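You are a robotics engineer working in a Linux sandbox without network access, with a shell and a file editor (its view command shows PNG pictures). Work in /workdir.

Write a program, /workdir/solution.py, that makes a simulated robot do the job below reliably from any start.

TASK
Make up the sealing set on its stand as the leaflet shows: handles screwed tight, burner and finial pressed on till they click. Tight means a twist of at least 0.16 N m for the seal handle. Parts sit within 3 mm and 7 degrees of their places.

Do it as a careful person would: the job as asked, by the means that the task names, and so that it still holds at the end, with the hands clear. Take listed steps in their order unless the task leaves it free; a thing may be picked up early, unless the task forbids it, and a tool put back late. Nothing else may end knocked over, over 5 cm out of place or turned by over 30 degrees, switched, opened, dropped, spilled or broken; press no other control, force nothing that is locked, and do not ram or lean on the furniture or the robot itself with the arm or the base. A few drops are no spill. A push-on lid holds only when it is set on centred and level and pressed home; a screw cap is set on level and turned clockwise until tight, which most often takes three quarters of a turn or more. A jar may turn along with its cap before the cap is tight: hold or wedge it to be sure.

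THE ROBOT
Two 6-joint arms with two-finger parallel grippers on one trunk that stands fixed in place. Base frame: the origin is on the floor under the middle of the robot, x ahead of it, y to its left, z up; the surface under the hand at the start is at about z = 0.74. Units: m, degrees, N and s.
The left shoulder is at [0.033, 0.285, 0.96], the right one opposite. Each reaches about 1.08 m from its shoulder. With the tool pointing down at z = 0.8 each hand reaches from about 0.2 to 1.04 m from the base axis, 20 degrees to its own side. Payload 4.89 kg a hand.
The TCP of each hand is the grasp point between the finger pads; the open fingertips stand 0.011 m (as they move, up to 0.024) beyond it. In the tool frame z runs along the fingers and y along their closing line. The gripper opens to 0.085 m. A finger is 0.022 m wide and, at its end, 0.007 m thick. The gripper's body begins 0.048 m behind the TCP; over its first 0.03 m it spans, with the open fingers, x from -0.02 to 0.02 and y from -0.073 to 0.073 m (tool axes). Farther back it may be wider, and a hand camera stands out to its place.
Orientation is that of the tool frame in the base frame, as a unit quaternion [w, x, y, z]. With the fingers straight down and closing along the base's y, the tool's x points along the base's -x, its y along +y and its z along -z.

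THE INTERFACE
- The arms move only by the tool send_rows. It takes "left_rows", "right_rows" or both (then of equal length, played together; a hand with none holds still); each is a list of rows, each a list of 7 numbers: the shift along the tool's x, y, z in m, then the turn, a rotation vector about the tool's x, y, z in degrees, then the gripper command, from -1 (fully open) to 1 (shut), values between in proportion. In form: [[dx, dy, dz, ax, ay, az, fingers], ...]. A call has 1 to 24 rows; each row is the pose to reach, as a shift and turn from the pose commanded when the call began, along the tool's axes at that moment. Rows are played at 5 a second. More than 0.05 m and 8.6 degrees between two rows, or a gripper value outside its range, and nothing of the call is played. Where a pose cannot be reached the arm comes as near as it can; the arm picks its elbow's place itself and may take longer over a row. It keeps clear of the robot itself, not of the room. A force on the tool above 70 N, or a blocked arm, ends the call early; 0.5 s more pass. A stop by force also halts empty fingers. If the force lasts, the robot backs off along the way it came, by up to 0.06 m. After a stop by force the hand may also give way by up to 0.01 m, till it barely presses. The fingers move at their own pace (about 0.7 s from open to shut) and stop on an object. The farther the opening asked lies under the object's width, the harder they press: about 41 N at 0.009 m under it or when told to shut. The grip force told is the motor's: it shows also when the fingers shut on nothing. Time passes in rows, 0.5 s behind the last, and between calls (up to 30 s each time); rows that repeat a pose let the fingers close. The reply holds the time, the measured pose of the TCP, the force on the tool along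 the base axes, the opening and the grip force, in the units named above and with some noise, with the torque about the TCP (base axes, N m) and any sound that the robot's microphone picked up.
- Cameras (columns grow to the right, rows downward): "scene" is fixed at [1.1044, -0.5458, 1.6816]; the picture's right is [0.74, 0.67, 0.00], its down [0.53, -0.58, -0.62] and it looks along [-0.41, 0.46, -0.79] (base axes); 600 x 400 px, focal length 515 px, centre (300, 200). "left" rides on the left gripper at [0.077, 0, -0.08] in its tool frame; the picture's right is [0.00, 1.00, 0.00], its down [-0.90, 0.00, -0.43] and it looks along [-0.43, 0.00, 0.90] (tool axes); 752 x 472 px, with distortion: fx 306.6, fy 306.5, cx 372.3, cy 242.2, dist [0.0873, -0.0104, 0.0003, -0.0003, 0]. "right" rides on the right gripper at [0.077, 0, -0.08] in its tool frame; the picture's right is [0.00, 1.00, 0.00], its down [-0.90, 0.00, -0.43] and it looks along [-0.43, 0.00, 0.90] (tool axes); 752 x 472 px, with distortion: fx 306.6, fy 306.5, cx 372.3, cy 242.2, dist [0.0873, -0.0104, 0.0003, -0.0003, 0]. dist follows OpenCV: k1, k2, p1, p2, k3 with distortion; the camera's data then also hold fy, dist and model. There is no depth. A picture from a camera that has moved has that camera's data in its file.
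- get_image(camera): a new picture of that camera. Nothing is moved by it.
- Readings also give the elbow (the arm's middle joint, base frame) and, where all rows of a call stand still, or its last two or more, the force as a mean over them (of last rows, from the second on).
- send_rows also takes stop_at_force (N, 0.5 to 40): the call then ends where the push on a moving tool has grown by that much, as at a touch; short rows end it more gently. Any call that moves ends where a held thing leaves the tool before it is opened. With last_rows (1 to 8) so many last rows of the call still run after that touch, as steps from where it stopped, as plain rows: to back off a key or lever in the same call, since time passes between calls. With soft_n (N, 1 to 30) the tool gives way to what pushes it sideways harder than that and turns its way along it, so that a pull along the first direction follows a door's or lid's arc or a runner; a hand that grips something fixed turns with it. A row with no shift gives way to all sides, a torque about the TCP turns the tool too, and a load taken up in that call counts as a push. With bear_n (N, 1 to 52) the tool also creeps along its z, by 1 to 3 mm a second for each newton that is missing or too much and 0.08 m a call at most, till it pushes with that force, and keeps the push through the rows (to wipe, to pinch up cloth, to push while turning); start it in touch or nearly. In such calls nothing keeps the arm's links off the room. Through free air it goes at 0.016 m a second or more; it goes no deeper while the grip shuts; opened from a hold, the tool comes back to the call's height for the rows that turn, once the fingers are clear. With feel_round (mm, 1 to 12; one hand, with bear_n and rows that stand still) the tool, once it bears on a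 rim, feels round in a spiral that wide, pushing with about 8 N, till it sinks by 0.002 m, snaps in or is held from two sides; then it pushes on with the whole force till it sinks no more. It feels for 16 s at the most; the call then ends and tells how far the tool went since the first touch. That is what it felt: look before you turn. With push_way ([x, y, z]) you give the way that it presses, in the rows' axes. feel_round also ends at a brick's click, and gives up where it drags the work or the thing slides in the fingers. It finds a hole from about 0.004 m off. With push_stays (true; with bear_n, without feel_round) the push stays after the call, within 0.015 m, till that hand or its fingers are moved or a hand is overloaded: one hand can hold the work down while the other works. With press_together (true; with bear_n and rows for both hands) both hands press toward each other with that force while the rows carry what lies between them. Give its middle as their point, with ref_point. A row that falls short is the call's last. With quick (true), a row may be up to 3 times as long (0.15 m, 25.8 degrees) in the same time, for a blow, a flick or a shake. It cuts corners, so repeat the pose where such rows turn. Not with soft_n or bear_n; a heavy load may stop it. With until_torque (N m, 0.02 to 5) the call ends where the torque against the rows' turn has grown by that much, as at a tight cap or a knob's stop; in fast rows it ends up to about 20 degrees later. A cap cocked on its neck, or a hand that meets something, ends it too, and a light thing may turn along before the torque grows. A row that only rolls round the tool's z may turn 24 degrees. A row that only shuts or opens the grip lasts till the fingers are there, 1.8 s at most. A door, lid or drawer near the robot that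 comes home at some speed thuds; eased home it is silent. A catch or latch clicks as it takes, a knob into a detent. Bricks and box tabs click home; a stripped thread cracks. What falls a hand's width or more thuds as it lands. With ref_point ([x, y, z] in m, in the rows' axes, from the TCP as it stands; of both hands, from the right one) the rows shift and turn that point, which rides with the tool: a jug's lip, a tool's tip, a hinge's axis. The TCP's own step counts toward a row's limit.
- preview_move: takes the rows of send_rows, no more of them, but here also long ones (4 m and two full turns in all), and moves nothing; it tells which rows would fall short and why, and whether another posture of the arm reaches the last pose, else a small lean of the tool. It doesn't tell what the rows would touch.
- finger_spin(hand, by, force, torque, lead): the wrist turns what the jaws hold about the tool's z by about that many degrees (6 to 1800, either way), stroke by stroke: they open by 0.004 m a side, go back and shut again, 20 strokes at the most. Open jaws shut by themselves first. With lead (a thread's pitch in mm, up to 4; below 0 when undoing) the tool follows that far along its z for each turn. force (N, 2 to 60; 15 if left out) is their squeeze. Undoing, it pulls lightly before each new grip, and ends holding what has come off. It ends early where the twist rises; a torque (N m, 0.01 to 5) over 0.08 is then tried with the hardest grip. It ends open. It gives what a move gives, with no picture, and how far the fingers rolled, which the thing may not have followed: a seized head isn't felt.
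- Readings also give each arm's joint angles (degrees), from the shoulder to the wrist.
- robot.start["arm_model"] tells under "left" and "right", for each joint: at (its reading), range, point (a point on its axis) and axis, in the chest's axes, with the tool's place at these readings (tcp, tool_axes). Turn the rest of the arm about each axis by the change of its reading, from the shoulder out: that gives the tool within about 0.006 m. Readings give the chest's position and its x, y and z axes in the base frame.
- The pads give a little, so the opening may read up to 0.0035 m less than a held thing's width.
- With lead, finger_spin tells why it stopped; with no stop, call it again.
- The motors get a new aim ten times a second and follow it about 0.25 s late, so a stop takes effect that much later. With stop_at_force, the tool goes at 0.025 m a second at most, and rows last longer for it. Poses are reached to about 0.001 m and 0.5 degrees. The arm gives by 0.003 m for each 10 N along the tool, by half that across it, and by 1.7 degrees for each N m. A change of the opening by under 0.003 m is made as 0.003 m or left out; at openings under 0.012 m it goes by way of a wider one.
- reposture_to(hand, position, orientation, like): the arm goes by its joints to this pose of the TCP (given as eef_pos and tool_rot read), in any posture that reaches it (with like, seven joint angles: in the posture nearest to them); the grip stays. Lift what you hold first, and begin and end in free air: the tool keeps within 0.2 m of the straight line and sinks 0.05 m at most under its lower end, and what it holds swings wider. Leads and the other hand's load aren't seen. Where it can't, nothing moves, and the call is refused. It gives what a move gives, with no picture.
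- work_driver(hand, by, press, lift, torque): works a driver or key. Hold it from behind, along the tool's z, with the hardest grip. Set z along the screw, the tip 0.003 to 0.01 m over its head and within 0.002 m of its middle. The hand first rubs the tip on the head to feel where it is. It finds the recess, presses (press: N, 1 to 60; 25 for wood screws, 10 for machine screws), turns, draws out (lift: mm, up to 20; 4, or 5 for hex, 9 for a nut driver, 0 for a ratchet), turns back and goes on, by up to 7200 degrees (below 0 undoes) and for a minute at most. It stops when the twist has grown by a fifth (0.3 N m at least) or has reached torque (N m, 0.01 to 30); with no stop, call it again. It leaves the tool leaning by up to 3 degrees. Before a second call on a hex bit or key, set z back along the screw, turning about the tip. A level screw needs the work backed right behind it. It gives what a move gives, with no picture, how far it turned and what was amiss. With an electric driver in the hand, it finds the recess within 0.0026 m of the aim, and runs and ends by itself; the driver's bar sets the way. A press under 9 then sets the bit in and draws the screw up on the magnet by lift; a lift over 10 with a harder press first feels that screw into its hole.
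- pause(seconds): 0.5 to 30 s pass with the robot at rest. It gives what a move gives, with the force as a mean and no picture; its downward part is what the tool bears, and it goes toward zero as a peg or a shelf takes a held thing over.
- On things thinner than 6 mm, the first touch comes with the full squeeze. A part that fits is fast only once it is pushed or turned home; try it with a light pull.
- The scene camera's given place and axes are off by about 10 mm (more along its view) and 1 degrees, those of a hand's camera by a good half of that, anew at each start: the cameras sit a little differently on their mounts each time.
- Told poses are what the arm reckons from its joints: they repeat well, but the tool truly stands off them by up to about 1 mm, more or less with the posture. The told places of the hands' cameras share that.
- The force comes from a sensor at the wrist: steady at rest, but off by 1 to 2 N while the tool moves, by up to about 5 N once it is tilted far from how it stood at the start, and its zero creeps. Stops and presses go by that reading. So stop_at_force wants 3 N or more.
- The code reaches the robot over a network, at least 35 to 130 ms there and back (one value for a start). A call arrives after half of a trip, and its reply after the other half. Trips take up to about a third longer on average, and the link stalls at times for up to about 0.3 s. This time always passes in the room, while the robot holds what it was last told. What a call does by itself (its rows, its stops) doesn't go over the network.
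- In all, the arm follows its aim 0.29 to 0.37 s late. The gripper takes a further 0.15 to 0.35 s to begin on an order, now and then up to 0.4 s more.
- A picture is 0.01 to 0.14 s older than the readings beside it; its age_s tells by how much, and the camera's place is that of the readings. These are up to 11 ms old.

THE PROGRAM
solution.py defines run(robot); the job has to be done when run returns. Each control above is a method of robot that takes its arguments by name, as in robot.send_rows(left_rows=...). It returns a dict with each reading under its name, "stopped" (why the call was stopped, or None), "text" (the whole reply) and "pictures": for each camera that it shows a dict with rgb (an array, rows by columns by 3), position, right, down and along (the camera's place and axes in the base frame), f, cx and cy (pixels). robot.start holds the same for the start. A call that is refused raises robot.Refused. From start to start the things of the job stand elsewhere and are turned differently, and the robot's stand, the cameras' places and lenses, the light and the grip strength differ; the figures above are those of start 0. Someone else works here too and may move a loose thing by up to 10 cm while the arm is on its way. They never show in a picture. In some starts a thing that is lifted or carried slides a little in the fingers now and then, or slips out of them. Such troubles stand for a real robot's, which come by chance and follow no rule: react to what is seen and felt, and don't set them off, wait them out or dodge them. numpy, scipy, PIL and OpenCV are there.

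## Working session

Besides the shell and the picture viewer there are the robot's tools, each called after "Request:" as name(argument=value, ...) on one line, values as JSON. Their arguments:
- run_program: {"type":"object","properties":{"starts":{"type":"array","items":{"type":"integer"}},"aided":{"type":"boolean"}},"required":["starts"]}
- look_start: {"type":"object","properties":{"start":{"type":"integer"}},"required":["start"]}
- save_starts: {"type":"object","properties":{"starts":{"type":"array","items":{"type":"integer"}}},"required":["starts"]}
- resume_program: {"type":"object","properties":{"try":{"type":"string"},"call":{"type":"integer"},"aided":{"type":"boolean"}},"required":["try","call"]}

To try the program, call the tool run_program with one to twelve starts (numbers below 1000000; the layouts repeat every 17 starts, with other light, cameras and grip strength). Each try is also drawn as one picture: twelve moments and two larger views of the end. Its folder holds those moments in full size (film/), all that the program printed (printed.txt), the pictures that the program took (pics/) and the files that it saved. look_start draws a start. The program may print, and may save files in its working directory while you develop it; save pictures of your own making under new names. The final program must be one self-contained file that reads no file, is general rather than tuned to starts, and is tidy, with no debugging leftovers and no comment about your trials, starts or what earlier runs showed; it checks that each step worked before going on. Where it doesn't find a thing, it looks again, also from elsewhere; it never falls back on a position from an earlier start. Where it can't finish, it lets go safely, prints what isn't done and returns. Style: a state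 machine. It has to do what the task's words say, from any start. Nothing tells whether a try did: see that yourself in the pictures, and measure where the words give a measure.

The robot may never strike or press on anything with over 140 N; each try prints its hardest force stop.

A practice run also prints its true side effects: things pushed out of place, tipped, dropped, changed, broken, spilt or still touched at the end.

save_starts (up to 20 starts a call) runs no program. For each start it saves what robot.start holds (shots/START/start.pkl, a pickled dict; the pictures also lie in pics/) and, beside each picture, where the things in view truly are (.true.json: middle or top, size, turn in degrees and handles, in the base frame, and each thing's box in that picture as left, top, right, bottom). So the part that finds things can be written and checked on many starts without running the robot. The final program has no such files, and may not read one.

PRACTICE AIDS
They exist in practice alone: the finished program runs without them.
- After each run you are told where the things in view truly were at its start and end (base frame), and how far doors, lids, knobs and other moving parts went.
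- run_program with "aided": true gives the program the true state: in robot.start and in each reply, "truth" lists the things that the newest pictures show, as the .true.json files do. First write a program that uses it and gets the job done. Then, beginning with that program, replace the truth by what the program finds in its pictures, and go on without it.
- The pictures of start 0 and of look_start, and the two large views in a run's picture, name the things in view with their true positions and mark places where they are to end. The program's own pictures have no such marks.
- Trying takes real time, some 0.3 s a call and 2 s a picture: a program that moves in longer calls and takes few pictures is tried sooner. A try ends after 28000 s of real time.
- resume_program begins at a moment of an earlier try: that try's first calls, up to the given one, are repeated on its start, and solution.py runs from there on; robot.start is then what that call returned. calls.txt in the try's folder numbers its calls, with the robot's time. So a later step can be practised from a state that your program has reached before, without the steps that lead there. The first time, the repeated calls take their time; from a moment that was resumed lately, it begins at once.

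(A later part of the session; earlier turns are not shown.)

```bash
cd /workdir && cat src/c_view.py
```

```text
# ---------------------------------------------------------------- the gripper

OPEN = 0.085
CAMERA_AXES = np.array([[0, 1, 0], [-0.9028, 0, -0.4301], [-0.4301, 0, 0.9028]]).T


def fingertip(opening):
    """How far the fingertips stand beyond the TCP at this opening."""
    return np.sqrt(0.0575 ** 2 - (opening / 2 - 0.0057) ** 2) - 0.033


class Gripper:
    """The hand at one opening, as convex prisms: a span along x and an outline in (y, distance behind the TCP)."""

    def __init__(self, opening):
        pad, tip = opening / 2 / MM, -fingertip(opening) / MM
        elbow, top = max(pad + 34, 68), 72 + opening / MM / 4
        fingers = [(11, [(pad, tip), (pad + 7.3, tip), (pad + 7.3, tip + 38), (pad, tip + 38)]),
                   (11.5, [(pad + 7, tip + 6), (pad + 13.5, tip + 6), (pad + 34, tip + 45), (pad + 7, tip + 45)]),
                   (14, [(pad + 1, tip + 38), (pad + 31, tip + 38), (pad + 35, tip + 47), (elbow, top),
                         (pad + 1, top)]),
                   (20, [(pad + 1, tip + 60), (pad + 22, tip + 60), (45, 90), (10, 90)])]
        prisms = [((-x, x), np.multiply(outline, (side, 1))[::side]) for x, outline in fingers for side in (-1, 1)]
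        self.finger_count = len(prisms)
        blocks = [((-21, 21), 30, 47, 80), ((-41, 41), 45, 94, 130), ((-58, -20), 18, 80, 127),
                  ((-30, 30), elbow + 4, top - 4, 100), ((30, 103), 21, 80, 130)]
        prisms += [(x, np.array([(-y, near), (y, near), (y, far), (-y, far)])) for x, y, near, far in blocks]
        planes, self.hulls = [], []
        for (left, right), outline in prisms:
            normals = unit(np.roll(outline, -1, 0) - outline)[:, ::-1] * [1, -1]
            planes.append([(-1, 0, 0, left), (1, 0, 0, -right),
                           *((0, n[0], -n[1], -n @ corner) for n, corner in zip(normals, outline))])
            self.hulls.append(np.array([(x, y, -behind) for x in (left, right) for y, behind in outline]) * MM)
        self.planes = (np.vstack(planes) * [1, 1, 1, MM]).astype(np.float32)
        self.firsts = np.cumsum([0] + [len(each) for each in planes[:-1]])
        self.corners = np.vstack(self.hulls)

    def distance(self, points):
        """The least distance of any of the points (tool frame) from the hand."""
        if not len(points):
            return np.inf
        beyond = self.planes[:, :3] @ points.T.astype(np.float32) + self.planes[:, 3:]
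        return float(min(part.max(axis=0).min() for part in np.split(beyond, self.firsts[1:])))


@cache
def gripper_at(half_millimetres):
    return Gripper(half_millimetres * MM / 2)


def gripper(opening):
    return gripper_at(round(2 * opening / MM))


# ---------------------------------------------------------------- pictures

class Camera:
    """What a camera's pictures share: its error of place (mm) and turn (degrees), and the stand's colour in them."""

    def __init__(self, in_tool=None):
        self.in_tool, self.mount, self.wood = in_tool, np.zeros(6), np.array([220.0, 188, 138])


class View:
    def __init__(self, picture, camera, opening=OPEN):
        self.image, self.camera, self.opening = picture['rgb'], camera, opening
        axes = np.c_[picture['right'], picture['down'], picture['along']]
        self.told = Pose(picture['position'], Rotation.from_matrix(axes).as_matrix())
        self.focal = np.array([picture['f'], picture.get('fy', picture['f'])])
        self.centre = np.array([picture['cx'], picture['cy']]) - 0.5
        self.distortion = picture.get('dist', np.zeros(5))
        self.tool = None if camera.in_tool is None else self.told @ camera.in_tool.inverse()
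        self.carried = []
        self.update()

    def mounted(self, mount):
        return self.told @ Pose(mount[:3] * MM, turn(mount[3:], 1))

    def update(self):
        """Takes over the camera's present mount error, and masks the hand."""
        self.pose = self.mounted(self.camera.mount)
        self.free = np.ones(self.image.shape[:2], np.uint8)
        if self.tool is not None:
            hand = gripper(self.opening)
            for hull in hand.hulls[:hand.finger_count + 1]:
                self.fill(self.free, self.tool.out(hull), 0)
        self.free = cv2.erode(self.free, np.ones((9, 9), np.uint8), borderValue=0)

    @cached_property
    def rgb(self):
        return self.image.astype(np.float32)

    @cached_property
    def materials(self):
        """For each material, where the picture has its colour. Colours are taken relative to the stand's wood."""
        smooth = cv2.GaussianBlur(self.rgb, (0, 0), 0.8) + 10
        red, green, blue = np.log(smooth / (self.camera.wood + 10)).transpose(2, 0, 1).astype(np.float32)
        warm, cool = red - green, blue - green
        contrast = cv2.morphologyEx(green, cv2.MORPH_GRADIENT, np.ones((11, 11), np.uint8))
        masks = {'red': (warm > 0.35) & (cool > -0.3 * warm),
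                 'copper': (warm > 0.27) & (cool < -0.25 * warm) & (cool > -1.5 * warm),
                 'brass': (cool < -0.36) & (warm < 0.28) & (warm > -0.15),
                 'green': (warm < -0.13) & (cool < 0.05),
                 'blue': (cool > 0.27) & (red < -0.4),
                 'dark wood': (red < -0.7) & (np.abs(warm) < 0.2) & (np.abs(cool - 0.07) < 0.2),
                 'steel': (warm < 0.04) & (np.abs(cool - 0.21) < 0.15) & (contrast > 0.22)}
        return {name: mask.astype(np.uint8) * 255 for name, mask in masks.items()}

    @cached_property
    def grain(self):
        """The direction of the edge at each pixel as a doubled angle, of length 1 where the edge is clear."""
        light = np.log(cv2.GaussianBlur(self.rgb, (0, 0), 1.0) + 40)
        gx, gy = (cv2.Sobel(light, cv2.CV_32F, *way, scale=1 / 8) for way in ((1, 0), (0, 1)))
        doubled = np.dstack([(gx * gx - gy * gy).mean(axis=2), (2 * gx * gy).mean(axis=2)])
        return doubled / ((gx * gx + gy * gy).mean(axis=2, keepdims=True) + 0.015 ** 2) * self.free[..., None]

    def project(self, points, pose=None):
        local = (pose or self.pose).into(points)
        depth = np.maximum(local[..., 2], 1e-4)
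        x, y = np.clip(local[..., 0] / depth, -2, 2), np.clip(local[..., 1] / depth, -1.4, 1.4)
        k1, k2, p1, p2, k3 = self.distortion
        r2 = x * x + y * y
        gain = 1 + r2 * (k1 + r2 * (k2 + r2 * k3))
        bent = [x * gain + 2 * p1 * x * y + p2 * (r2 + 2 * x * x), y * gain + p1 * (r2 + 2 * y * y) + 2 * p2 * x * y]
        return np.stack(bent, axis=-1) * self.focal + self.centre

    def fill(self, image, points, value):
        corners = np.round(self.project(points) * 16).astype(np.int32)
        cv2.fillConvexPoly(image, cv2.convexHull(corners), value, shift=4)

    def sample(self, pixels, image=None, method=cv2.INTER_LINEAR):
        """Values at pixel positions of any array shape; zero outside the picture."""
        image = self.rgb if image is None else image
        flat = pixels.reshape(-1, 2)
        padded = np.zeros((len(flat) // 1024 + 1, 1024, 2), np.float32)
        padded.reshape(-1, 2)[:len(flat)] = flat
        values = cv2.remap(image, padded, None, method).reshape(-1, *image.shape[2:])
        return values[:len(flat)].reshape(pixels.shape[:-1] + image.shape[2:])

    def shows(self, pixels):
        return self.sample(pixels, self.free, cv2.INTER_NEAREST) > 0

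    def visible(self, thing, points, others):
        """Which of a thing's points neither the fingers, the thing itself nor other things hide."""
        pixels = self.project(points)
        if thing in self.carried:
            seen = ((pixels > 4) & (pixels < np.subtract(self.image.shape[1::-1], 5))).all(axis=1)
        else:
            seen = self.shows(pixels)
        eye = self.pose.p
        seen &= ~thing.hides(points, eye, -0.3 * MM)
        for other in self.before(thing, others):
            seen &= ~other.hides(points + unit(eye - points) * 2 * MM, eye, 0.8 * MM)
        return seen

    def before(self, thing, others):
        """The things that may stand between the camera and a thing."""
        eye, way = self.pose.p, thing.middle - self.pose.p
        return [other for other in [*others, *self.carried] if other is not thing
                and length(other.middle - eye - way * np.clip((other.middle - eye) @ way / (way @ way), 0, 1))
                < other.shape.size + thing.shape.size]


@dataclass
class Trace:
    """Edge points of a model and where a picture shows them, along their normals."""
    view: View
    points: np.ndarray
    normals: np.ndarray
    found: np.ndarray
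    weights: np.ndarray

    def misses(self, pose, camera=None):
        return ((self.view.project(pose.out(self.points), camera) - self.found) * self.normals).sum(axis=1)


def trace(view, thing, others, reach):
    """Looks for each visible edge point of the thing within reach pixels across the edge."""
    points, tangents, is_rim = thing.edges(view.pose.p)
    seen = view.visible(thing, points, others)
    points, tangents, is_rim = points[seen], tangents[seen], is_rim[seen]
    pixels = view.project(points)
    along = view.project(points + 0.1 * MM * tangents) - pixels
    normals = unit(along)[:, ::-1] * [-1, 1]
    offsets = np.arange(-reach - 1.5, reach + 1.6, 0.5)
    across = pixels[:, None] + offsets[:, None] * normals[:, None]
    strips = [view.sample(across + side * unit(along)[:, None], method=cv2.INTER_CUBIC) for side in (-1, 0, 1)]
    profile = sum(strips) / 3
    change = (profile[:, 2:] - profile[:, :-2]) * 100 / (profile[:, 1:-1].mean(axis=2, keepdims=True) + 40)
    slope = np.where(is_rim[:, None], change.mean(axis=2), np.sqrt((change ** 2).mean(axis=2)))
    before, here, after = slope[:, :-2], slope[:, 1:-1], slope[:, 2:]
    offsets = offsets[2:-2]
    peaks = np.where((here >= before) & (here > after), np.maximum(here, 0), 0)
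    best = np.argmax(np.sqrt(peaks) * np.exp(-0.5 * (offsets / reach) ** 2), axis=1)
    before, here, after, peak = (values[np.arange(len(best)), best] for values in (before, here, after, peaks))
    shift = offsets[best] + np.clip(0.25 * (before - after) / np.minimum(before - 2 * here + after, -1e-6), -0.3, 0.3)
    weights = np.clip((peak - 1.2) / 3, 0, 1)
    return Trace(view, thing.pose.into(points), normals, pixels + shift[:, None] * normals, weights)


def support(traces, pose, within=1.0):
    """The share of the visible edge points that the pictures bear out, and their number."""
    agree = np.concatenate([np.sqrt(t.weights) * (np.abs(t.misses(pose)) < within) for t in traces])
    return float(agree.sum() / max(len(agree), 1)), len(agree)


def fit(thing, views, others, shift_mm, turn_degrees, reaches=(6, 3, 1.5), axes=np.eye(3)):
    """Moves the thing onto its edges in the pictures and returns their support. shift_mm and turn_degrees tell how
    uncertain its pose is along and about each of the axes."""
    first, pivot = thing.pose, thing.middle
    scales = np.r_[np.multiply(shift_mm, MM), turn_degrees]
    free = np.flatnonzero(scales)
    change = np.zeros(6)

    def posed(values):
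        amounts = values * scales
        return first.turned(turn(axes @ amounts[3:], 1), pivot).shifted(axes @ amounts[:3])

    for reach in reaches:
        traces = [trace(view, thing, others, reach) for view in views]
        traces = [t for t in traces if len(t.points)]
        if not traces:
            return 0.0, 0

        def misses(values):
            pose = posed(values)
            return np.concatenate([t.misses(pose) for t in traces])

        now = misses(change)
        slopes = np.stack([(misses(change + 1e-3 * np.eye(6)[k]) - now) * 1e3 for k in free], axis=1)
        trust = np.concatenate([t.weights for t in traces])
        step = np.zeros(len(free))
        for width in np.geomspace(reach, max(reach / 4, 0.4), 6):
            weighted = slopes.T * trust / (1 + ((now + slopes @ step) / width) ** 2) ** 2
            step = -np.linalg.solve(weighted @ slopes + np.eye(len(free)), weighted @ now + change[free])
        change[free] += step
        thing.pose = posed(change)
    return support(traces, thing.pose)


def calibrate(stand, views):
    """Finds the stand's pose and a camera's mount error together, from several of its pictures."""
    camera = views[0].camera
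    start = np.r_[stand.pose.p[:2] / MM, TABLE_Z / MM, bearing(stand.pose.R[:, 0]), np.zeros(6)]
    spread = np.array([30, 30, 0.02, 10, 8, 8, 10, 1, 1, 1])
    traces = []
    for view in views:
        single = stand.at(stand.pose)
        match(single, [view], 30 * MM, 6)
        share, count = fit(single, [view], [], (20, 20, 20), (1.5, 1.5, 5), (8, 5, 3, 2))
        if share > 0.6 and count > 100:
            traces.append(trace(view, single, [], 2))
    if len(traces) < 3:
        return False

    def misses(values, width):
        pose = flat_pose(*values[:3] * MM, values[3])
        return np.concatenate([t.misses(pose, t.view.mounted(values[4:])) * t.weights for t in traces]
                              + [(values - start) / spread * width])

    best = start
    for width, reach in ((1.0, 2.5), (0.3, 1.5), (0.3, 1.5)):
        best = least_squares(misses, best, args=(width,), loss='soft_l1', f_scale=width, x_scale=spread).x
        camera.mount, stand.pose = best[4:], flat_pose(*best[:3] * MM, best[3])
        for view in views:
            view.update()
        traces = [trace(view, stand, [], reach) for view in views]
    bare = stand.pose.out(np.array(list(itertools.product(range(-120, 60, 10), (-20, -5, 10), [28]))) * MM)
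    colours = [view.sample(pixels[view.shows(pixels)]) for view in views for pixels in [view.project(bare)]]
    camera.wood = np.median(np.vstack(colours), axis=0)
    return support(traces, stand.pose, 0.6)[0] > 0.6


def align(view, stand):
    """Corrects the pose of the fixed camera by where it shows the stand."""
    seen = stand.at(stand.pose)
    match(seen, [view], 0.06, 6)
    if fit(seen, [view], [], (15, 15, 15), (1, 1, 1), (4, 3, 2, 1.5))[0] > 0.4:
        view.pose = stand.pose @ seen.pose.inverse() @ view.pose


@cache
def pattern(kind, cell):
    """The stand's brightness or a tray's orange rim as seen from above, and the height of that pattern."""
    half_x, half_y = SHAPES[kind].high[:2] / MM
    x, y = np.meshgrid(*(np.arange(-count, count + 1) * cell / MM
                         for count in np.round((np.array([half_x, half_y]) + 10) * MM / cell)))
    inset = np.minimum(half_x - np.abs(x), half_y - np.abs(y))
    if kind != 'stand':
        return np.exp(-0.5 * ((inset - 3) / 3.5) ** 2).astype(np.float32), 11 * MM
    light = np.where(inset > 0, 1, 0.55)
    for holes, half in ((SOCKETS, 13.5), (BATON_HOLES, 6.6)):
        for hole_x, hole_y in holes:
            light[(np.abs(x - hole_x) < half) & (np.abs(y - hole_y) < half)] = 0
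    light[np.hypot(x - WELL[0], y - WELL[1]) < 22.6] = 0.1
    return light.astype(np.float32), STAND_HEIGHT


def from_above(view, kind, grid, cell):
    """What pattern() stands for, at the points of a level grid, and which of them the picture shows."""
    pixels = view.project(grid)
    shown = view.shows(pixels)
    red, _, blue = np.log(view.sample(pixels, cv2.GaussianBlur(view.rgb, (0, 0), 0.8)) + 30).transpose(2, 0, 1)
    if kind == 'stand':
        return blue, shown
    width = 2 * int(9 * MM / cell) + 1
    return np.minimum(cv2.morphologyEx(red - blue, cv2.MORPH_TOPHAT, np.ones((width, width), np.uint8)), 0.25), shown


def match(thing, views, within, degrees, cell=3 * MM):
    """Moves the stand or a tray to where its pattern best matches the pictures, near its present pose. Returns how
    well it does."""
    template, height = pattern(thing.kind, cell)
    rows, columns = template.shape
    margin = int(within / cell)
    half = int(np.hypot(rows, columns) / 2 + 1.42 * margin) + 2
    grid = np.stack(np.meshgrid(*[np.arange(-half, half + 1) * cell] * 2, [height]), axis=-1)[:, :, 0]
    values, shown = map(np.array, zip(*(from_above(view, thing.kind, thing.pose.out(grid), cell) for view in views)))
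    if not shown.any():
        return 0.0
    above = ((values * shown).sum(axis=0) / np.maximum(shown.sum(axis=0), 1)).astype(np.float32)
    above[~shown.any(axis=0)] = np.percentile(values[shown], 70)
    size = np.array([columns, rows]) + 2 * margin
    best = (-1.0, thing.pose)
    for yaw in np.arange(-degrees, degrees + 0.1, 3):
        R = turn(Z, yaw)
        warp = np.c_[R[:2, :2], half - R[:2, :2] @ (size - 1) / 2]
        turned = cv2.warpAffine(above, warp, size, flags=cv2.INTER_LINEAR | cv2.WARP_INVERSE_MAP)
        _, score, _, spot = cv2.minMaxLoc(cv2.matchTemplate(turned, template, cv2.TM_CCOEFF_NORMED))
        if score > best[0]:
            best = score, thing.pose @ Pose(R @ np.r_[np.subtract(spot, margin) * cell, 0], R)
    thing.pose = best[1]
    return best[0]


def match_leaflet(leaflet, views, within, degrees):
    """Moves the leaflet to where the pictures are brightest just inside its border and darkest just outside."""
    points, tangents = (each[::3] for each in leaflet.shape.rims[0][:2])
    inside, outside = (points + gap * MM * np.cross(Z, tangents) for gap in (-7, 7))
    shifts = grid_of(np.zeros(3), within, 6 * MM)[:, None]
    best = (-np.inf, leaflet.pose)
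    for yaw in np.arange(-degrees, degrees + 0.1, 2):
        pose = leaflet.pose.turned(turn(Z, yaw), leaflet.pose.p)
        score = 0
        for view in views:
            light = np.log(cv2.GaussianBlur(view.rgb[..., 2], (0, 0), 1.5) + 30)
            pixels = [view.project(pose.out(border) + shifts) for border in (inside, outside)]
            step = np.clip(view.sample(pixels[0], light) - view.sample(pixels[1], light), -0.25, 0.25)
            score = score + (step * view.shows(pixels[0]) * view.shows(pixels[1])).sum(axis=1)
        if score.max() > best[0]:
            best = score.max(), pose.shifted(shifts[score.argmax(), 0])
    leaflet.pose = best[1]


@cache
def resting_poses(kind, lying):
    """The ways in which a part can stand (or else lie) on the plane z = 0, with its middle over the origin."""
    shape = SHAPES[kind]
    poses = []
    for tilt in shape.tilts[1:] if lying else (0,):
        if tilt % 180:
            yaws = np.arange(0, 180 if shape.reversible else 360, 180 / round(shape.size / MM * 0.7))
        else:
            yaws = np.arange(0, 90, 10) if shape.square else (0,)
        for yaw in yaws:
            R = turn(Z, yaw) @ turn(Y, tilt)
            poses.append(Pose(-(R @ shape.middle) * [1, 1, 0] - (shape.skin @ R[2]).min() * Z, R))
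    return poses


def coloured(view, points, material):
    """For points in space: whether the picture shows each, and how much it has the material's colour there."""
    pixels = view.project(points)
    shown = view.shows(pixels)
    return shown, view.sample(pixels, view.materials[material]) / 255 * shown


def guesses(kind, views, spots, lying):
    """Poses of a part on the spots at which the pictures have its colour and its outline, the best first."""
    shape, poses, found = SHAPES[kind], resting_poses(kind, lying), []

    def with_colour(among, points, share):
        shown, colour = np.sum([coloured(view, among[:, None] + points, shape.material) for view in views], axis=0)
        return among[colour.sum(axis=1) > share * np.maximum(shown.sum(axis=1), len(points))]

    heights = {round(pose.out(shape.middle)[2], 3) for pose in poses}
    spots = with_colour(spots, np.outer(list(heights), Z), 0.15)
    for pose in poses:
        likely = with_colour(spots, pose.out(np.outer([0.25, 0.5, 0.75], Z * shape.height)), 0.5)
        tiles = np.floor(likely / (40 * MM)) @ [1e6, 1e3, 1]
        for tile in np.unique(tiles):
            near = likely[tiles == tile]
            thing = Thing(kind, pose.shifted(near.mean(axis=0)))
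            score, count = 0, 0
            for view in views:
                if view.shows(view.project(thing.middle)):
                    points, tangents, _ = (each[::2] for each in thing.edges(view.pose.p))
                    dx, dy = unit(view.project(points + 0.1 * MM * tangents) - view.project(points)).T
                    grain = view.sample(view.project(points + (near - near.mean(axis=0))[:, None]), view.grain)
                    score = score + (grain * np.c_[dy * dy - dx * dx, -2 * dx * dy]).sum(axis=2).mean(axis=1)
                    count += 1
            if count and score.max() > 0.2 * count:
                found.append((score.max() / (count + 0.3), thing.at(pose.shifted(near[score.argmax()]))))
    found.sort(key=lambda entry: -entry[0])
    return found


def likeness(thing, views, others):
    """How well the pictures bear out a part, by its edges and its colour: from 0 to 1, or None if they hide it."""
    inner, traces, colours = thing.inside, [], []
    for view in views:
        edges = trace(view, thing, others, 1.5)
        shown, colour = coloured(view, inner, thing.shape.material)
        for other in view.before(thing, others):
            shown &= ~other.hides(inner, view.pose.p, MM)
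        if len(edges.points) > 0.3 * len(thing.edges(view.pose.p)[0]) and shown.mean() > 0.2:
            traces.append(edges)
            colours.append(colour[shown])
    return support(traces, thing.pose)[0] * min(np.concatenate(colours).mean() / 0.7, 1) if traces else None


def fit_held(part, held, view, others):
    """The part's pose in the tool's frame as the picture shows it. One picture tells a shift along the fingers badly
    from one across them, so the part is taken to have slid along them unless that leaves a clearly worse fit."""
    view.carried = [part]
    axes, turns = view.tool.R, part.shape.square
    part.pose = view.tool @ held
    best = fit(part, [view], others, (0.1, 0.5, 3), (0.3, 0.1, 0.7 * turns), axes=axes)[0] + 0.15, part.pose
    if best[0] < 0.85:
        for slide, degrees in itertools.product((0, 5, 10, 15), (0, -10, 10, -20, 20)):
            part.pose = (view.tool @ held).turned(turn(axes[:, 1], degrees), view.tool.p).shifted(-Z * slide * MM)
            share, count = fit(part, [view], others, (1, 0.5, 4), (0.3, 5, 0.7 * turns), (8, 4, 2.5, 1.5), axes)
            if share > best[0] and count > 30:
                best = share, part.pose
    part.pose = best[1]
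    return view.tool.inverse() @ part.pose
```

```bash
cd /workdir && cat src/d_arm.py src/e_world.py
```

```text
# ---------------------------------------------------------------- the arms

JOINT_LIMITS = np.array([(-100, 100), (-60, 105), (15, 158), (-20, 215), (25, 155), (-171, 171)])
CAMERA_IN_TOOL = {'left': Pose((0.0771, 0.0005, -0.0783), CAMERA_AXES),
                  'right': Pose((0.0773, -0.0005, -0.0797), CAMERA_AXES)}
SIGN = {'left': 1, 'right': -1}
DOWN = np.diag([-1.0, 1, -1])
SHUT = 0.0


class Trouble(Exception):
    """A step did not work out; the state machine decides how to go on."""


def tool_axes(yaw, pitch=0.0):
    return turn(Z, yaw) @ DOWN @ turn(Y, pitch)


def shoulder(side):
    return np.array([0.06, 0.42 * SIGN[side], 0.96])


def posture(side, tool):
    """The arm's joint angles and the middles of its joints from the hand to the shoulder; None if out of reach.
    The last angle grows as the tool turns about its own z."""
    mirror = np.array([1, -SIGN[side], 1])
    base = shoulder('right')
    x, z = tool.R[:, 0] * mirror, tool.R[:, 2] * mirror
    wrist = tool.p * mirror - 0.242 * z - base
    if length(wrist[:2]) < 0.2:
        return None
    pan = np.arctan2(wrist[1], wrist[0]) - np.arcsin(0.134 / length(wrist[:2]))
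    ahead, aside = np.array([[np.cos(pan), np.sin(pan), 0], [-np.sin(pan), np.cos(pan), 0]])
    link = unit(cross(z, aside))
    knuckle = wrist - 0.1 * link
    bend = ((knuckle @ ahead) ** 2 + knuckle[2] ** 2 - 0.425 ** 2 - 0.392 ** 2) / (2 * 0.425 * 0.392)
    if abs(bend) > 1:
        return None
    elbow = np.arccos(bend)
    lift = np.arctan2(knuckle @ ahead, knuckle[2]) - np.arctan2(0.392 * np.sin(elbow), 0.425 + 0.392 * bend)
    angles = np.degrees([pan, lift, elbow, lift + elbow + np.pi / 2 - np.arctan2(link @ ahead, link[2]),
                         np.arccos(z @ aside), -SIGN[side] * np.arctan2(cross(x, link) @ z, -link @ x)])
    if (angles < JOINT_LIMITS[:, 0]).any() or (angles > JOINT_LIMITS[:, 1]).any():
        return None
    elbow_at = 0.425 * (np.sin(lift) * ahead + np.cos(lift) * Z)
    joints = np.array([wrist + 0.11 * z, wrist, knuckle, knuckle - 0.14 * aside, elbow_at, elbow_at + 0.138 * aside,
                       0.138 * aside])
    return angles, (joints + base) * mirror


def within_reach(side, tool):
    """The pose, drawn toward the shoulder until the arm reaches it."""
    inward = unit((shoulder(side) - tool.p) * [1, 1, 0])
    for by in np.arange(0, 0.4, 0.01):
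        if posture(side, tool.shifted(by * inward)):
            return tool.shifted((by + 0.01) * inward) if by else tool
    raise Trouble(f'a place is out of reach of the {side} arm')


def vantage(side, target, yaw, distance, pitch=0):
    """A pose of the tool in which its camera looks at the target from a distance, between and ahead of the fingers."""
    R = tool_axes(bearing(target - shoulder(side)) + yaw, pitch)
    return within_reach(side, Pose(target - R @ (CAMERA_IN_TOOL[side].p + distance * unit(Z - 0.3 * X)), R))


def between(side, start, goal):
    """A function from 0..1 to the poses on the straight way, twisting round the way that the wrist allows, and the
    way's length and turn."""
    axis, tilt = unit(cross(start.R[:, 2], goal.R[:, 2])), angle_between(start.R[:, 2], goal.R[:, 2])
    twist = bearing(((turn(axis, tilt) @ start.R).T @ goal.R)[:, 0])
    ends = [posture(side, pose) for pose in (start, goal)]
    if None not in ends:
        wanted = ends[1][0][5] - ends[0][0][5]
        twist = wanted + wrap(twist - wanted)

    def at(share):
        return Pose(start.p + share * (goal.p - start.p), turn(axis, tilt * share) @ start.R @ turn(Z, twist * share))
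    return at, length(goal.p - start.p), float(np.hypot(tilt, twist))


def eased(effort):
    """Shares of a way that takes so many full-speed rows, with a soft start and end."""
    for count in itertools.count(1):
        rows = np.arange(1, count + 1)
        steps = np.minimum(np.minimum(0.5 * rows, 0.22 * rows[::-1] ** 1.4), 1)
        if steps.sum() >= effort:
            return np.cumsum(steps) / steps.sum()


class Hand:
    """One arm. pose is where its tool is measured to be, aim where it was told to go."""

    def __init__(self, robot, side):
        self.robot, self.side = robot, side
        self.camera = Camera(CAMERA_IN_TOOL[side])
        self.asked, self.clicked = OPEN, False
        self.read(robot.start)
        self.lose_aim()

    def read(self, reply):
        side = self.side
        w, x, y, z = reply[side + '_tool_rot']
        self.pose = Pose(reply[side + '_eef_pos'], Rotation.from_quat([x, y, z, w]).as_matrix())
        self.force, self.torque = np.array(reply[side + '_force']), np.array(reply[side + '_ft_torque'])
        self.opening, self.squeeze = reply[side + '_grip_width'], reply[side + '_grip_force']
        self.text, self.stopped = reply.get('text', ''), reply.get('stopped')
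        self.clicked |= any(line.startswith('heard') and ('snap' in line or 'click' in line)
                            for line in self.text.splitlines())

    def lose_aim(self):
        self.aim, self.doubt = self.pose, np.diag([1.5 * MM] * 3 + [0.02] * 3) ** 2

    def move_aim(self, pose):
        """Rows are relative to the aim, so an error in its turn grows into an error of place along the way."""
        growth = np.eye(6)
        growth[:3, 3:] = np.cross(np.eye(3), pose.p - self.aim.p).T
        self.aim, self.doubt = pose, growth @ self.doubt @ growth.T + np.diag([0.03 * MM] * 3 + [1e-4] * 3) ** 2

    def correct_aim(self):
        """In free air the tool stands close to its aim: a Kalman step brings the two together."""
        gap = np.r_[self.pose.p - self.aim.p, Rotation.from_matrix(self.pose.R @ self.aim.R.T).as_rotvec()]
        noise = np.diag([0.5 * MM] * 3 + [0.004] * 3) ** 2
        if gap @ np.linalg.solve(self.doubt + noise, gap) > 40:
            return self.lose_aim()
        gain = self.doubt @ np.linalg.inv(self.doubt + noise)
        change = gain @ gap
        self.aim = Pose(self.aim.p + change[:3], turn(np.degrees(change[3:]), 1) @ self.aim.R)
        self.doubt -= gain @ self.doubt

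    def play(self, poses, **options):
        """Sends the tool through the poses, one a row. Returns whether it went all the way."""
        fingers = float(np.clip(1 - 2 * self.asked / OPEN, -1, 1))
        for first in range(0, len(poses), 24):
            batch = poses[first:first + 24]
            steps = [self.aim.inverse() @ pose for pose in batch]
            rows = [[*step.p.tolist(), *Rotation.from_matrix(step.R).as_rotvec(degrees=True).tolist(), fingers]
                    for step in steps]
            self.read(self.robot.send_rows(**{self.side + '_rows': rows}, **options))
            if self.stopped and "row's line" in self.text:
                way = unit(batch[-1].p - self.aim.p)
                self.move_aim(self.aim.shifted(way * ((self.pose.p - self.aim.p) @ way)))
                self.doubt[:3, :3] += np.outer(way, way) * MM ** 2
                return False
            if self.stopped or 'out of reach' in self.text or 'bear_n' in options:
                self.lose_aim()
                return False
            self.move_aim(batch[-1])
        return True

    def travel(self, *goals, speed=0.07):
        poses = []
        for start, goal in zip([self.aim, *goals], goals):
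            at, distance, degrees = between(self.side, start, goal)
            if distance > 0.05 * MM or degrees > 0.05:
                poses += [at(share) for share in eased(max(distance / speed, degrees / 20))]
        if poses:
            if not self.play(poses + poses[-1:], quick=True):
                raise Trouble(f'the {self.side} arm was stopped on its way')
            self.correct_aim()

    def feel(self, way, newtons, row=5 * MM):
        """Moves by way until something pushes back. Returns whether it did."""
        count = max(int(np.ceil(length(way) / row)), 1)
        return not self.play([self.aim.shifted(way * k / count) for k in range(1, count + 1)], stop_at_force=newtons)

    def rest(self, rows=2, **options):
        return self.play([self.aim] * rows, **options)

    def fingers(self, opening):
        self.asked = opening
        self.rest(1)

    def downward(self):
        return (-self.aim.R[2]).tolist()

    def holds(self, width):
        return self.asked == SHUT and max(width - 6 * MM, 3 * MM) < self.opening < width + 3 * MM

    def look(self):
        picture = self.robot.get_image(camera=self.side)['pictures'][self.side]
        return View(picture, self.camera, self.opening)


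# ---------------------------------------------------------------- what is on the table

class World:
    """The stand, trays and leaflet, the loose parts, and the steps with the parts that are on the stand. refuted are
    parts that a close look did not bear out; shunned are poses of the tool in which the present step went wrong."""

    def __init__(self):
        self.fixtures, self.loose, self.steps = {}, [], leaflet_steps()
        self.refuted, self.shunned = [], []

    @property
    def stand(self):
        return self.fixtures['stand']

    @property
    def mounted(self):
        return [step.part for step in self.steps if step.part]

    def things(self, apart=None):
        return [thing for thing in [*self.fixtures.values(), *self.loose, *self.mounted] if thing is not apart]

    def missing(self):
        return Counter(step.kind for step in self.steps if not step.part) - Counter(part.kind for part in self.loose)

    def floor(self, points):
        """The height of the level surface under each point."""
        heights = np.full(len(points), TABLE_Z)
        for kind in FLOORS.keys() & self.fixtures.keys():
            thing = self.fixtures[kind]
            over = (np.abs(thing.pose.into(points)[:, :2]) < thing.shape.high[:2]).all(axis=1)
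            heights[over] = np.maximum(heights[over], TABLE_Z + FLOORS[kind])
        return heights

    def seat(self, step, height):
        """The pose of a step's part with its underside at this height (mm) of the stand."""
        seat = self.stand.pose @ Pose(np.array([*step.place, height]) * MM)
        if step.on and step.on.part:
            seat.p[:2] = step.on.part.pose.out(Z * step.on.part.shape.height)[:2]
        return seat

    def move_stand(self, pose):
        change = pose @ self.stand.pose.inverse()
        for thing in [self.stand, *self.mounted]:
            thing.pose = change @ thing.pose

    def height_of(self, part):
        return self.stand.pose.into(part.pose.p)[2] / MM

    def refit_stand(self, views):
        """Takes the stand's pose from pictures, also if it has been moved. Returns whether they bear it out."""
        stand = self.stand.at(self.stand.pose)
        share, count = fit(stand, views, self.loose + self.mounted, (2, 2, 1), (0, 0, 1), (4, 2.5, 1.5))
        if share < 0.55 and match(stand, views, 0.13, 45) > 0.4:
            share, count = fit(stand, views, [], (5, 5, 1), (0, 0, 3), (8, 4, 2.5, 1.5))
        if share < 0.55 or count < 40:
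            return False
        self.move_stand(stand.pose)
        return True

    def fit_seated(self, part, views, apart=None, rise_mm=2.5):
        """Fits a part that stands upright in its place on the stand, and returns its likeness."""
        others = self.things(apart or part)
        fit(part, views, others, (0.5, 0.5, rise_mm), (0, 0, part.shape.square), (5, 2.5, 1.5))
        return likeness(part, views, others)

    def find_tray(self, kind, views, near, within=0.11):
        """Looks for a tray round a place. Returns whether its rim is clearly seen."""
        tray = Thing(kind, flat_pose(*near[:2], TABLE_Z))
        if match(tray, views, within, 45) < 0.35:
            return False
        sure = fit(tray, views, self.loose, (3, 3, 0), (0, 0, 1.5), (4, 2.5, 1.5))[0] > 0.55
        if sure or kind not in self.fixtures:
            self.fixtures[kind] = tray
        return sure

    def find_leaflet(self, views):
        """The leaflet leans back behind the seal tray."""
        behind = Pose((-0.16, 0, 0), turn(Z, 90) @ turn(X, 90 - LEAFLET_LEAN))
        leaflet = self.fixtures['leaflet'] = Thing('leaflet', self.fixtures['seal tray'].pose @ behind)
        match_leaflet(leaflet, views, 0.12, 10)
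        fit(leaflet, views, [], (6, 6, 0), (0, 0, 2), (5, 3, 2))

    def settle(self, part, views, shift_mm=2, others=None):
        """Fits a loose part as it rests on a level floor, or as it leans if that fits clearly better. Returns its
        likeness."""
        others = self.things(part) if others is None else others
        turns = part.shape.square or 10 < part.tilt < 170
        fit(part, views, others, (shift_mm, shift_mm, 0), (0, 0, 5 * turns), (2 * shift_mm, 2.5, 1.5))
        level = likeness(part, views, others)
        if level and len(views) > 1:
            leaning = part.at(part.pose)
            fit(leaning, views, others, (1, 1, 1), (4, 4, 2 * turns), (4, 2.5, 1.5))
            better = likeness(leaning, views, others) or 0
            if better > level + 0.12 and angle_between(leaning.axis, part.axis) > 3:
                part.pose = leaning.pose
                return better
        return level

    def overlaps(self, part):
        return any(length(other.middle - part.middle) < other.shape.size + part.shape.size
                   and other.distance(part.inside).min() < 0 for other in [self.stand, *self.loose, *self.mounted])

    def search(self, *areas):
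        """Looks for the missing parts in areas, each given by its middle and pictures of it: first for clear standing
        ones, then for all."""
        grids = [grid_of(centre, 0.26, 2 * MM) for centre, _ in areas]
        for spots in grids:
            spots[:, 2] = self.floor(spots)
        for attitudes, least in (((False,), 0.62), ((False, True), 0.5)):
            candidates = []
            for (kind, count), lying in itertools.product(self.missing().items(), attitudes):
                for spots, (_, views) in zip(grids, areas):
                    tried = []
                    for score, part in guesses(kind, views, spots, lying):
                        if len(tried) > count + 4 or score < least - 0.3:
                            break
                        if not self.overlaps(part) and not any(part.is_near(other) for other in tried):
                            quality = (score + (self.settle(part, views) or 0)) / 2
                            candidates.append((quality - 0.1 * sum(map(part.is_near, self.refuted)), part))
                            tried.append(part)
            for quality, part in sorted(candidates, key=lambda entry: -entry[0]):
                if quality > least and self.missing()[part.kind] and not self.overlaps(part):
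                    self.loose.append(part)

    def review(self, views, centre, radius):
        """Refits the loose parts near a place, and returns those that are no longer where they were."""
        gone = []
        for part in self.loose:
            if length((part.middle - centre)[:2]) < radius and part not in views[0].carried:
                seen = part.at(part.pose)
                like = self.settle(seen, views, 2.5, self.things(part))
                if like is not None and like < 0.2:
                    gone.append(part)
                elif like is not None and like > 0.55:
                    part.pose = seen.pose
        return gone


MARGIN = 15 * MM
LINK_SHARES = np.linspace(0, 1, 14)[:, None, None]
LINK_RADII = np.array([(0.042, 0.072, 0.072, 0.072, 0.09, 0.09)] + [(0.042, 0.046, 0.046, 0.05, 0.062, 0.06)] * 13)


class Room:
    """The space that the things leave free, apart from the part that is being handled. Gaps count up to MARGIN."""

    def __init__(self, world, apart=None):
        self.world = world
        cloud = np.vstack([thing.skin for thing in world.things(apart)])
        self.cloud = cloud[np.argsort(cloud[:, 2])]
        self.heights = self.cloud[:, 2].copy()
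        self.tree = cKDTree(self.cloud)

    def hand_gap(self, tool, opening, shifts=((0, 0, 0),)):
        """The gap under the hand at a pose, and round it at shifts from that pose."""
        hand = gripper(opening)
        corners = tool.out(hand.corners)
        gap = min((corners[:, 2] - self.world.floor(corners)).min(), MARGIN)
        if gap <= 0:
            return gap
        low, high = hand.corners.min(axis=0) - MARGIN, hand.corners.max(axis=0) + MARGIN
        for shift in shifts:
            local = tool.shifted(shift).into(
                self.cloud[np.searchsorted(self.heights, corners[:, 2].min() + shift[2] - MARGIN):])
            gap = min(gap, hand.distance(local[((local > low) & (local < high)).all(axis=1)]))
            if gap <= 0:
                break
        return gap

    def arm_gap(self, joints):
        middles = joints[:-1] + LINK_SHARES * np.diff(joints, axis=0)
        free = np.minimum(self.tree.query(middles, distance_upper_bound=0.11)[0], middles[..., 2] - TABLE_Z)
        return min((free - LINK_RADII).min(), MARGIN)

    def part_gap(self, skin):
        return min(self.tree.query(skin, distance_upper_bound=MARGIN)[0].min(),
                   (skin[:, 2] - self.world.floor(skin)).min(), MARGIN)

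    def gap(self, hand, tool, load):
        """The least gap round the arm, the hand and the points of its load (tool frame); below zero out of reach."""
        arm = posture(hand.side, tool)
        if arm is None:
            return -1.0
        return min(self.arm_gap(arm[1]), self.hand_gap(tool, hand.opening),
                   self.hand_gap(tool, hand.asked) if load is None else self.part_gap(tool.out(load)))

    def is_clear(self, hand, start, goal, load, margin):
        at, distance, degrees = between(hand.side, start, goal)
        shares = np.linspace(0, 1, int(distance / 0.012 + degrees / 7) + 2)
        return all(self.gap(hand, at(share), load) >= margin for share in shares)

    def route(self, hand, goal, load=None):
        """Waypoints up, across and down to the goal. An empty hand crosses above the height of any loose part."""
        start = hand.aim
        if self.gap(hand, goal, load) < 0:
            raise Trouble(f'there is no room for the {hand.side} arm')
        margins = [min(self.gap(hand, pose, load) - 2 * MM, 3 * MM) for pose in (start, goal)]
        lowest = max(min(start.p[2], goal.p[2]), TABLE_Z + 0.125 if load is None else 0)
        for height in np.arange(lowest, 1.25, 0.015):
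            up, across = (within_reach(hand.side, pose.raised(height)) for pose in (start, goal))
            if (self.is_clear(hand, up, across, load, 0.8 * MARGIN) and self.is_clear(hand, start, up, load, margins[0])
                    and self.is_clear(hand, across, goal, load, margins[1])):
                return up, across, goal
        raise Trouble(f'there is no free way for the {hand.side} arm')
```

```bash
cd /workdir && cat src/f_plan.py
```

```text
# ---------------------------------------------------------------- planning

PITCHES = (0, 15, -15, 30, -30, 45, -45, 60, -60, 90, -90, 135, -135, 180)
SWEEP = np.array([0, 12, 25, 45, 70, 100]) * MM
STEEPEST = 56


@dataclass
class Grasp:
    """The tool's pose in the part's frame, the width held, and the opening with which the fingers come and go."""
    tool: Pose
    width: float
    opening: float
    cost: float = 0.0


def grasp_at(tip, pitch, width, play=4.5 * MM, cost=0.0):
    R = tool_axes(0, pitch)
    return Grasp(Pose(tip - R[:, 2] * fingertip(width), R), width, width + 2 * play, cost)


@cache
def work_grasps(kind):
    """The ways to hold a part to screw or press it on: from straight above, or leaning for a longer reach."""
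    height, width = np.multiply(SHAPES[kind].work, MM)
    return [grasp_at(Z * (height + 11 * MM * np.sin(np.radians(abs(pitch)))), pitch, width, 3.7 * MM * (width > 0),
                     abs(pitch) / 4) for pitch in (0, 8, -8, 15, -15, 22, -22)]


@cache
def grasps(kind):
    """The ways to hold a part across its axis, the best first."""
    shape, found = SHAPES[kind], []
    for (low, high, width, cost), pitch in itertools.product(shape.grips, PITCHES):
        stretch = np.outer(np.arange(low + 0.25, high, 0.5), Z) * MM
        for across, height in itertools.product(range(-12, 13, 3), np.arange(low - 8, high + 8, 2 + (high > 70) * 3)):
            tip = np.array([across, 0, height]) * MM
            x, _, z = Pose(tip, tool_axes(0, pitch)).into(stretch).T / MM
            touched = (np.abs(x) < 8.5) & (z < -1) & (z > -35)
            cover = touched.sum() / 2
            if cover < 4:
                continue
            lever = abs(stretch[touched, 2].mean() - shape.middle[2]) / MM
            merit = cost + max(12 - cover, 0) ** 2 / 14 + (35 - cover) / 25 + abs(x[touched].mean()) / 3 + lever / 30
            for play, extra in ((4.5 * MM, 0), (2.5 * MM, 2)):
                grasp = grasp_at(tip, pitch, width * MM, play, merit + extra)
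                skin = grasp.tool.into(shape.skin[::2])
                if (gripper(grasp.width + 2 * MM).distance(skin) > 0.5 * MM
                        and gripper(grasp.opening).distance(np.vstack([skin + Z * by for by in SWEEP[:4]])) > 2 * MM):
                    found.append(grasp)
    return sorted(found, key=lambda grasp: grasp.cost)


def equivalents(shape, pose, either_end=False):
    """The poses in which a part looks the same as in this one."""
    axis = pose.R[:, 2]
    lying = abs(axis[2]) < 0.9
    if lying and not shape.square:
        level = unit(cross(Z, axis))
        pose = Pose(pose.p, np.c_[cross(level, axis), level, axis])
    ends = [pose, pose @ Pose(Z * shape.height, turn(X, 180))] if either_end and shape.reversible else [pose]
    turns = np.arange(0, 360, 90 if shape.square else 10 if lying else 15)
    return [end @ flat_pose(0, 0, 0, degrees) for end in ends for degrees in turns]


def crowding(gap):
    return np.inf if gap < 1.2 * MM else max(6 - gap / MM, 0) ** 2 / 5


def best_way(room, hand, poses, grasp, limit=np.inf):
    """Of the poses that a part may have, the one at which the hand comes and goes best with this grasp: its cost and
    the pose, or None if all cost more than limit."""
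    leans = np.degrees(np.arccos(np.clip([-pose.R[2] @ grasp.tool.R[:, 2] for pose in poses], -1, 1)))
    best = None
    for k in np.argsort(leans):
        cost, tool = leans[k] / 12, poses[k] @ grasp.tool
        if leans[k] > STEEPEST or cost >= limit:
            break
        if cost + crowding(room.hand_gap(tool, grasp.width, ())) >= limit or not (arm := posture(hand.side, tool)):
            continue
        _, _, elbow, _, _, wrist = arm[0]
        cost += max(35 - elbow, 0) / 10 + abs(wrist) / 250 + 3 * sum(map(tool.is_near, room.world.shunned))
        if cost >= limit:
            continue
        back = -tool.R[:, 2]
        arms = [arm, *(posture(hand.side, tool.shifted(way)) for way in (0.06 * Z, 0.06 * back, 0.11 * back))]
        if not all(arms[:3]):
            continue
        gap = room.hand_gap(tool, grasp.opening, np.outer(SWEEP, back))
        if cost + crowding(gap) < limit:
            gap = min(gap, room.hand_gap(tool, grasp.width, np.outer(SWEEP, Z)),
                      *(room.arm_gap(arm[1]) - 8 * MM for arm in arms if arm))
            if cost + crowding(gap) < limit:
                limit = cost + crowding(gap)
                best = limit, poses[k]
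    return best


def stroke_room(room, hand, pose, grasp):
    """How far the hand can turn a part about its axis from this pose: anticlockwise and clockwise."""
    def is_free(degrees):
        tool = pose @ flat_pose(0, 0, 0, degrees) @ grasp.tool
        arm = posture(hand.side, tool)
        return (arm and arm[0][2] > 22 and room.arm_gap(arm[1]) > 8 * MM
                and room.hand_gap(tool, grasp.opening, [-Z * 8 * MM]) > 1.5 * MM)
    return [8 * len(list(itertools.takewhile(is_free, way * np.arange(8, 360, 8)))) for way in (1, -1)]


def best_screwing(room, hand, poses, grasp, limit=np.inf):
    """As best_way, for the pose from which the hand can turn the part farthest."""
    if way := best_way(room, hand, poses, grasp, limit):
        back, on = stroke_room(room, hand, way[1], grasp)
        cost = way[0] + 600 / max(back + on, 1) - 1.7
        for degrees in range(back, -1, -8) if back + on > 60 and cost < limit else ():
            if start := best_way(room, hand, [way[1] @ flat_pose(0, 0, 0, degrees)], grasp):
                return cost, start[1]
    return None


@dataclass
class Move:
    """One move of a part, from pick to goal. If it isn't final, the goal is a free place from which to go on."""
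    cost: float
    hand: Hand
    part: Thing
    grasp: Grasp
    pick: Pose
    goal: Pose
    final: bool


def best_move(room, hand, part, choices, goals, final, limit):
    """The cheapest of the grasps that suits both the part as it is and one of the goals; None if none is under limit."""
    picks = equivalents(part.shape, part.pose, either_end=True)
    best_goal = best_screwing if final and part.kind == 'handle' else best_way
    best = None
    for grasp in choices:
        if grasp.cost >= limit:
            break
        if pick := best_way(room, hand, picks, grasp, limit - grasp.cost):
            if goal := best_goal(room, hand, goals, grasp, limit - grasp.cost - pick[0]):
                limit = grasp.cost + pick[0] + goal[0]
                best = Move(limit, hand, part, grasp, pick[1], goal[1], final)
    return best


def reaches(hand, point, spare=0.0):
    """Whether the hand gets over a point with its fingers straight down."""
    outward = unit((point - shoulder(hand.side)) * [1, 1, 0])
    return all(posture(hand.side, Pose(point + spare * outward + Z * height, tool_axes(bearing(outward))))
               for height in (0.04, 0.16))


def free_spots(world, room, hands, near):
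    """The roomiest level places between the trays or in them that all the hands reach."""
    points = grid_of(world.stand.pose.p, 0.4, 0.02)
    ahead = world.fixtures['seal tray'].pose.R[:, 0]
    offsets = points - world.stand.pose.p
    points = points[(offsets @ ahead > -0.22) & (offsets @ ahead < 0.12) & (np.abs(offsets @ cross(Z, ahead)) < 0.33)]
    points[:, 2] = world.floor(points)
    space = np.min([room.tree.query(points + Z * height)[0] for height in (0.005, 0.04)], axis=0)
    order = np.argsort(-np.minimum(space, 0.07) + 0.05 * np.linalg.norm(points - near, axis=1))
    spots = []
    for point in points[order[space[order] > 0.03]]:
        if (len(spots) < 3 and all(length(point - spot) > 0.05 for spot in spots)
                and all(reaches(hand, point, 0.02) for hand in hands)):
            spots.append(point)
    return spots


def standing_at(kind, spots):
    return [pose for spot in spots for pose in equivalents(SHAPES[kind], Pose(spot))]


@cache
def slanted_grasps(kind):
    """For either side of the camera, the best grasp at 45 degrees that also clears the floor under the lying part."""
    def cost(grasp):
        corners = grasp.tool.out(gripper(grasp.width).corners)
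        return grasp.cost + crowding(SHAPES[kind].high[0] - (corners[:, 0] * np.sign(grasp.tool.R[0, 2])).max())
    return [min((grasp for grasp in grasps(kind) if angle_between(grasp.tool.R[:, 2], way) < 1), key=cost)
            for way in (tool_axes(0, 45)[:, 2], tool_axes(0, -45)[:, 2])]


def lying_at(room, hand, kind, spots):
    """Poses in which a part lies on a spot so that the hand can then stand it up, and what that would cost."""
    shape, options = SHAPES[kind], []
    rests = [pose for pose in resting_poses(kind, True) if abs(pose.R[2, 2]) < 0.2]
    for spot, rest, grasp in itertools.product(spots, rests[::len(rests) // 8], slanted_grasps(kind)):
        if room.part_gap(rest.shifted(spot + Z * MARGIN).out(shape.skin)) > 8 * MM:
            if way := best_way(room, hand, equivalents(shape, rest.shifted(spot)), grasp):
                options.append((way[0] + grasp.cost + 6, way[1]))
    options = sorted(options, key=lambda option: option[0])[:4]
    return [pose for _, rest in options for pose in equivalents(shape, rest)], options[0][0] if options else np.inf


def plan_step(world, hands, step):
    """Plans to put a part straight on the stand. Failing that, to stand it up or to lay it down in a free place.
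    None if no part can be got at."""
    parts = [(part, Room(world, part)) for part in world.loose if part.kind == step.kind]
    seats = equivalents(SHAPES[step.kind], world.seat(step, step.rest))
    choices = work_grasps(step.kind) if step.kind == 'handle' else grasps(step.kind)
    best = None
    for (part, room), hand in itertools.product(parts, hands):
        switch = 0 if hand is hands[0] else 1.5
        if move := best_move(room, hand, part, choices, seats, True, best.cost - switch if best else 20):
            best, move.cost = move, move.cost + switch
    if best:
        return best
    nearest = min(hands, key=lambda hand: length(shoulder(hand.side) - seats[0].p))
    for (part, room), hand in itertools.product(parts, hands):
        finisher = hand if reaches(hand, seats[0].p) else nearest
        spots = free_spots(world, room, {hand, finisher}, part.middle)
        for goals, later in ((standing_at(step.kind, spots), 0), lying_at(room, finisher, step.kind, spots)):
            if move := best_move(room, hand, part, grasps(step.kind), goals, False, (best.cost if best else 30) - later):
                best, move.cost = move, move.cost + later
    return best


def plan_aside(world, move, held):
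    """Plans to put down a part that is in the fingers."""
    room = Room(world, move.part)
    grasp = Grasp(held.inverse(), move.grasp.width, move.grasp.opening)
    spots = free_spots(world, room, [move.hand], move.hand.aim.p)
    for goals in (standing_at(move.part.kind, spots), lying_at(room, move.hand, move.part.kind, spots)[0]):
        if way := best_way(room, move.hand, goals, grasp):
            return Move(way[0], move.hand, move.part, move.grasp, move.pick, way[1], False)
    raise Trouble('there is no place to put the part down')


def plan_fastening(world, hands, part):
    """The hand and grasp with which to screw or press a part that is set on."""
    room, poses = Room(world, part), equivalents(part.shape, part.pose)
    best_goal = best_screwing if part.kind == 'handle' else best_way
    moves = [Move(way[0] + grasp.cost + 1.5 * switch, hand, part, grasp, way[1], way[1], True)
             for (switch, hand), grasp in itertools.product(enumerate(hands), work_grasps(part.kind))
             if (way := best_goal(room, hand, poses, grasp))]
    if not moves:
        raise Trouble('there is no room to fasten the part')
    return min(moves, key=lambda move: move.cost)
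```

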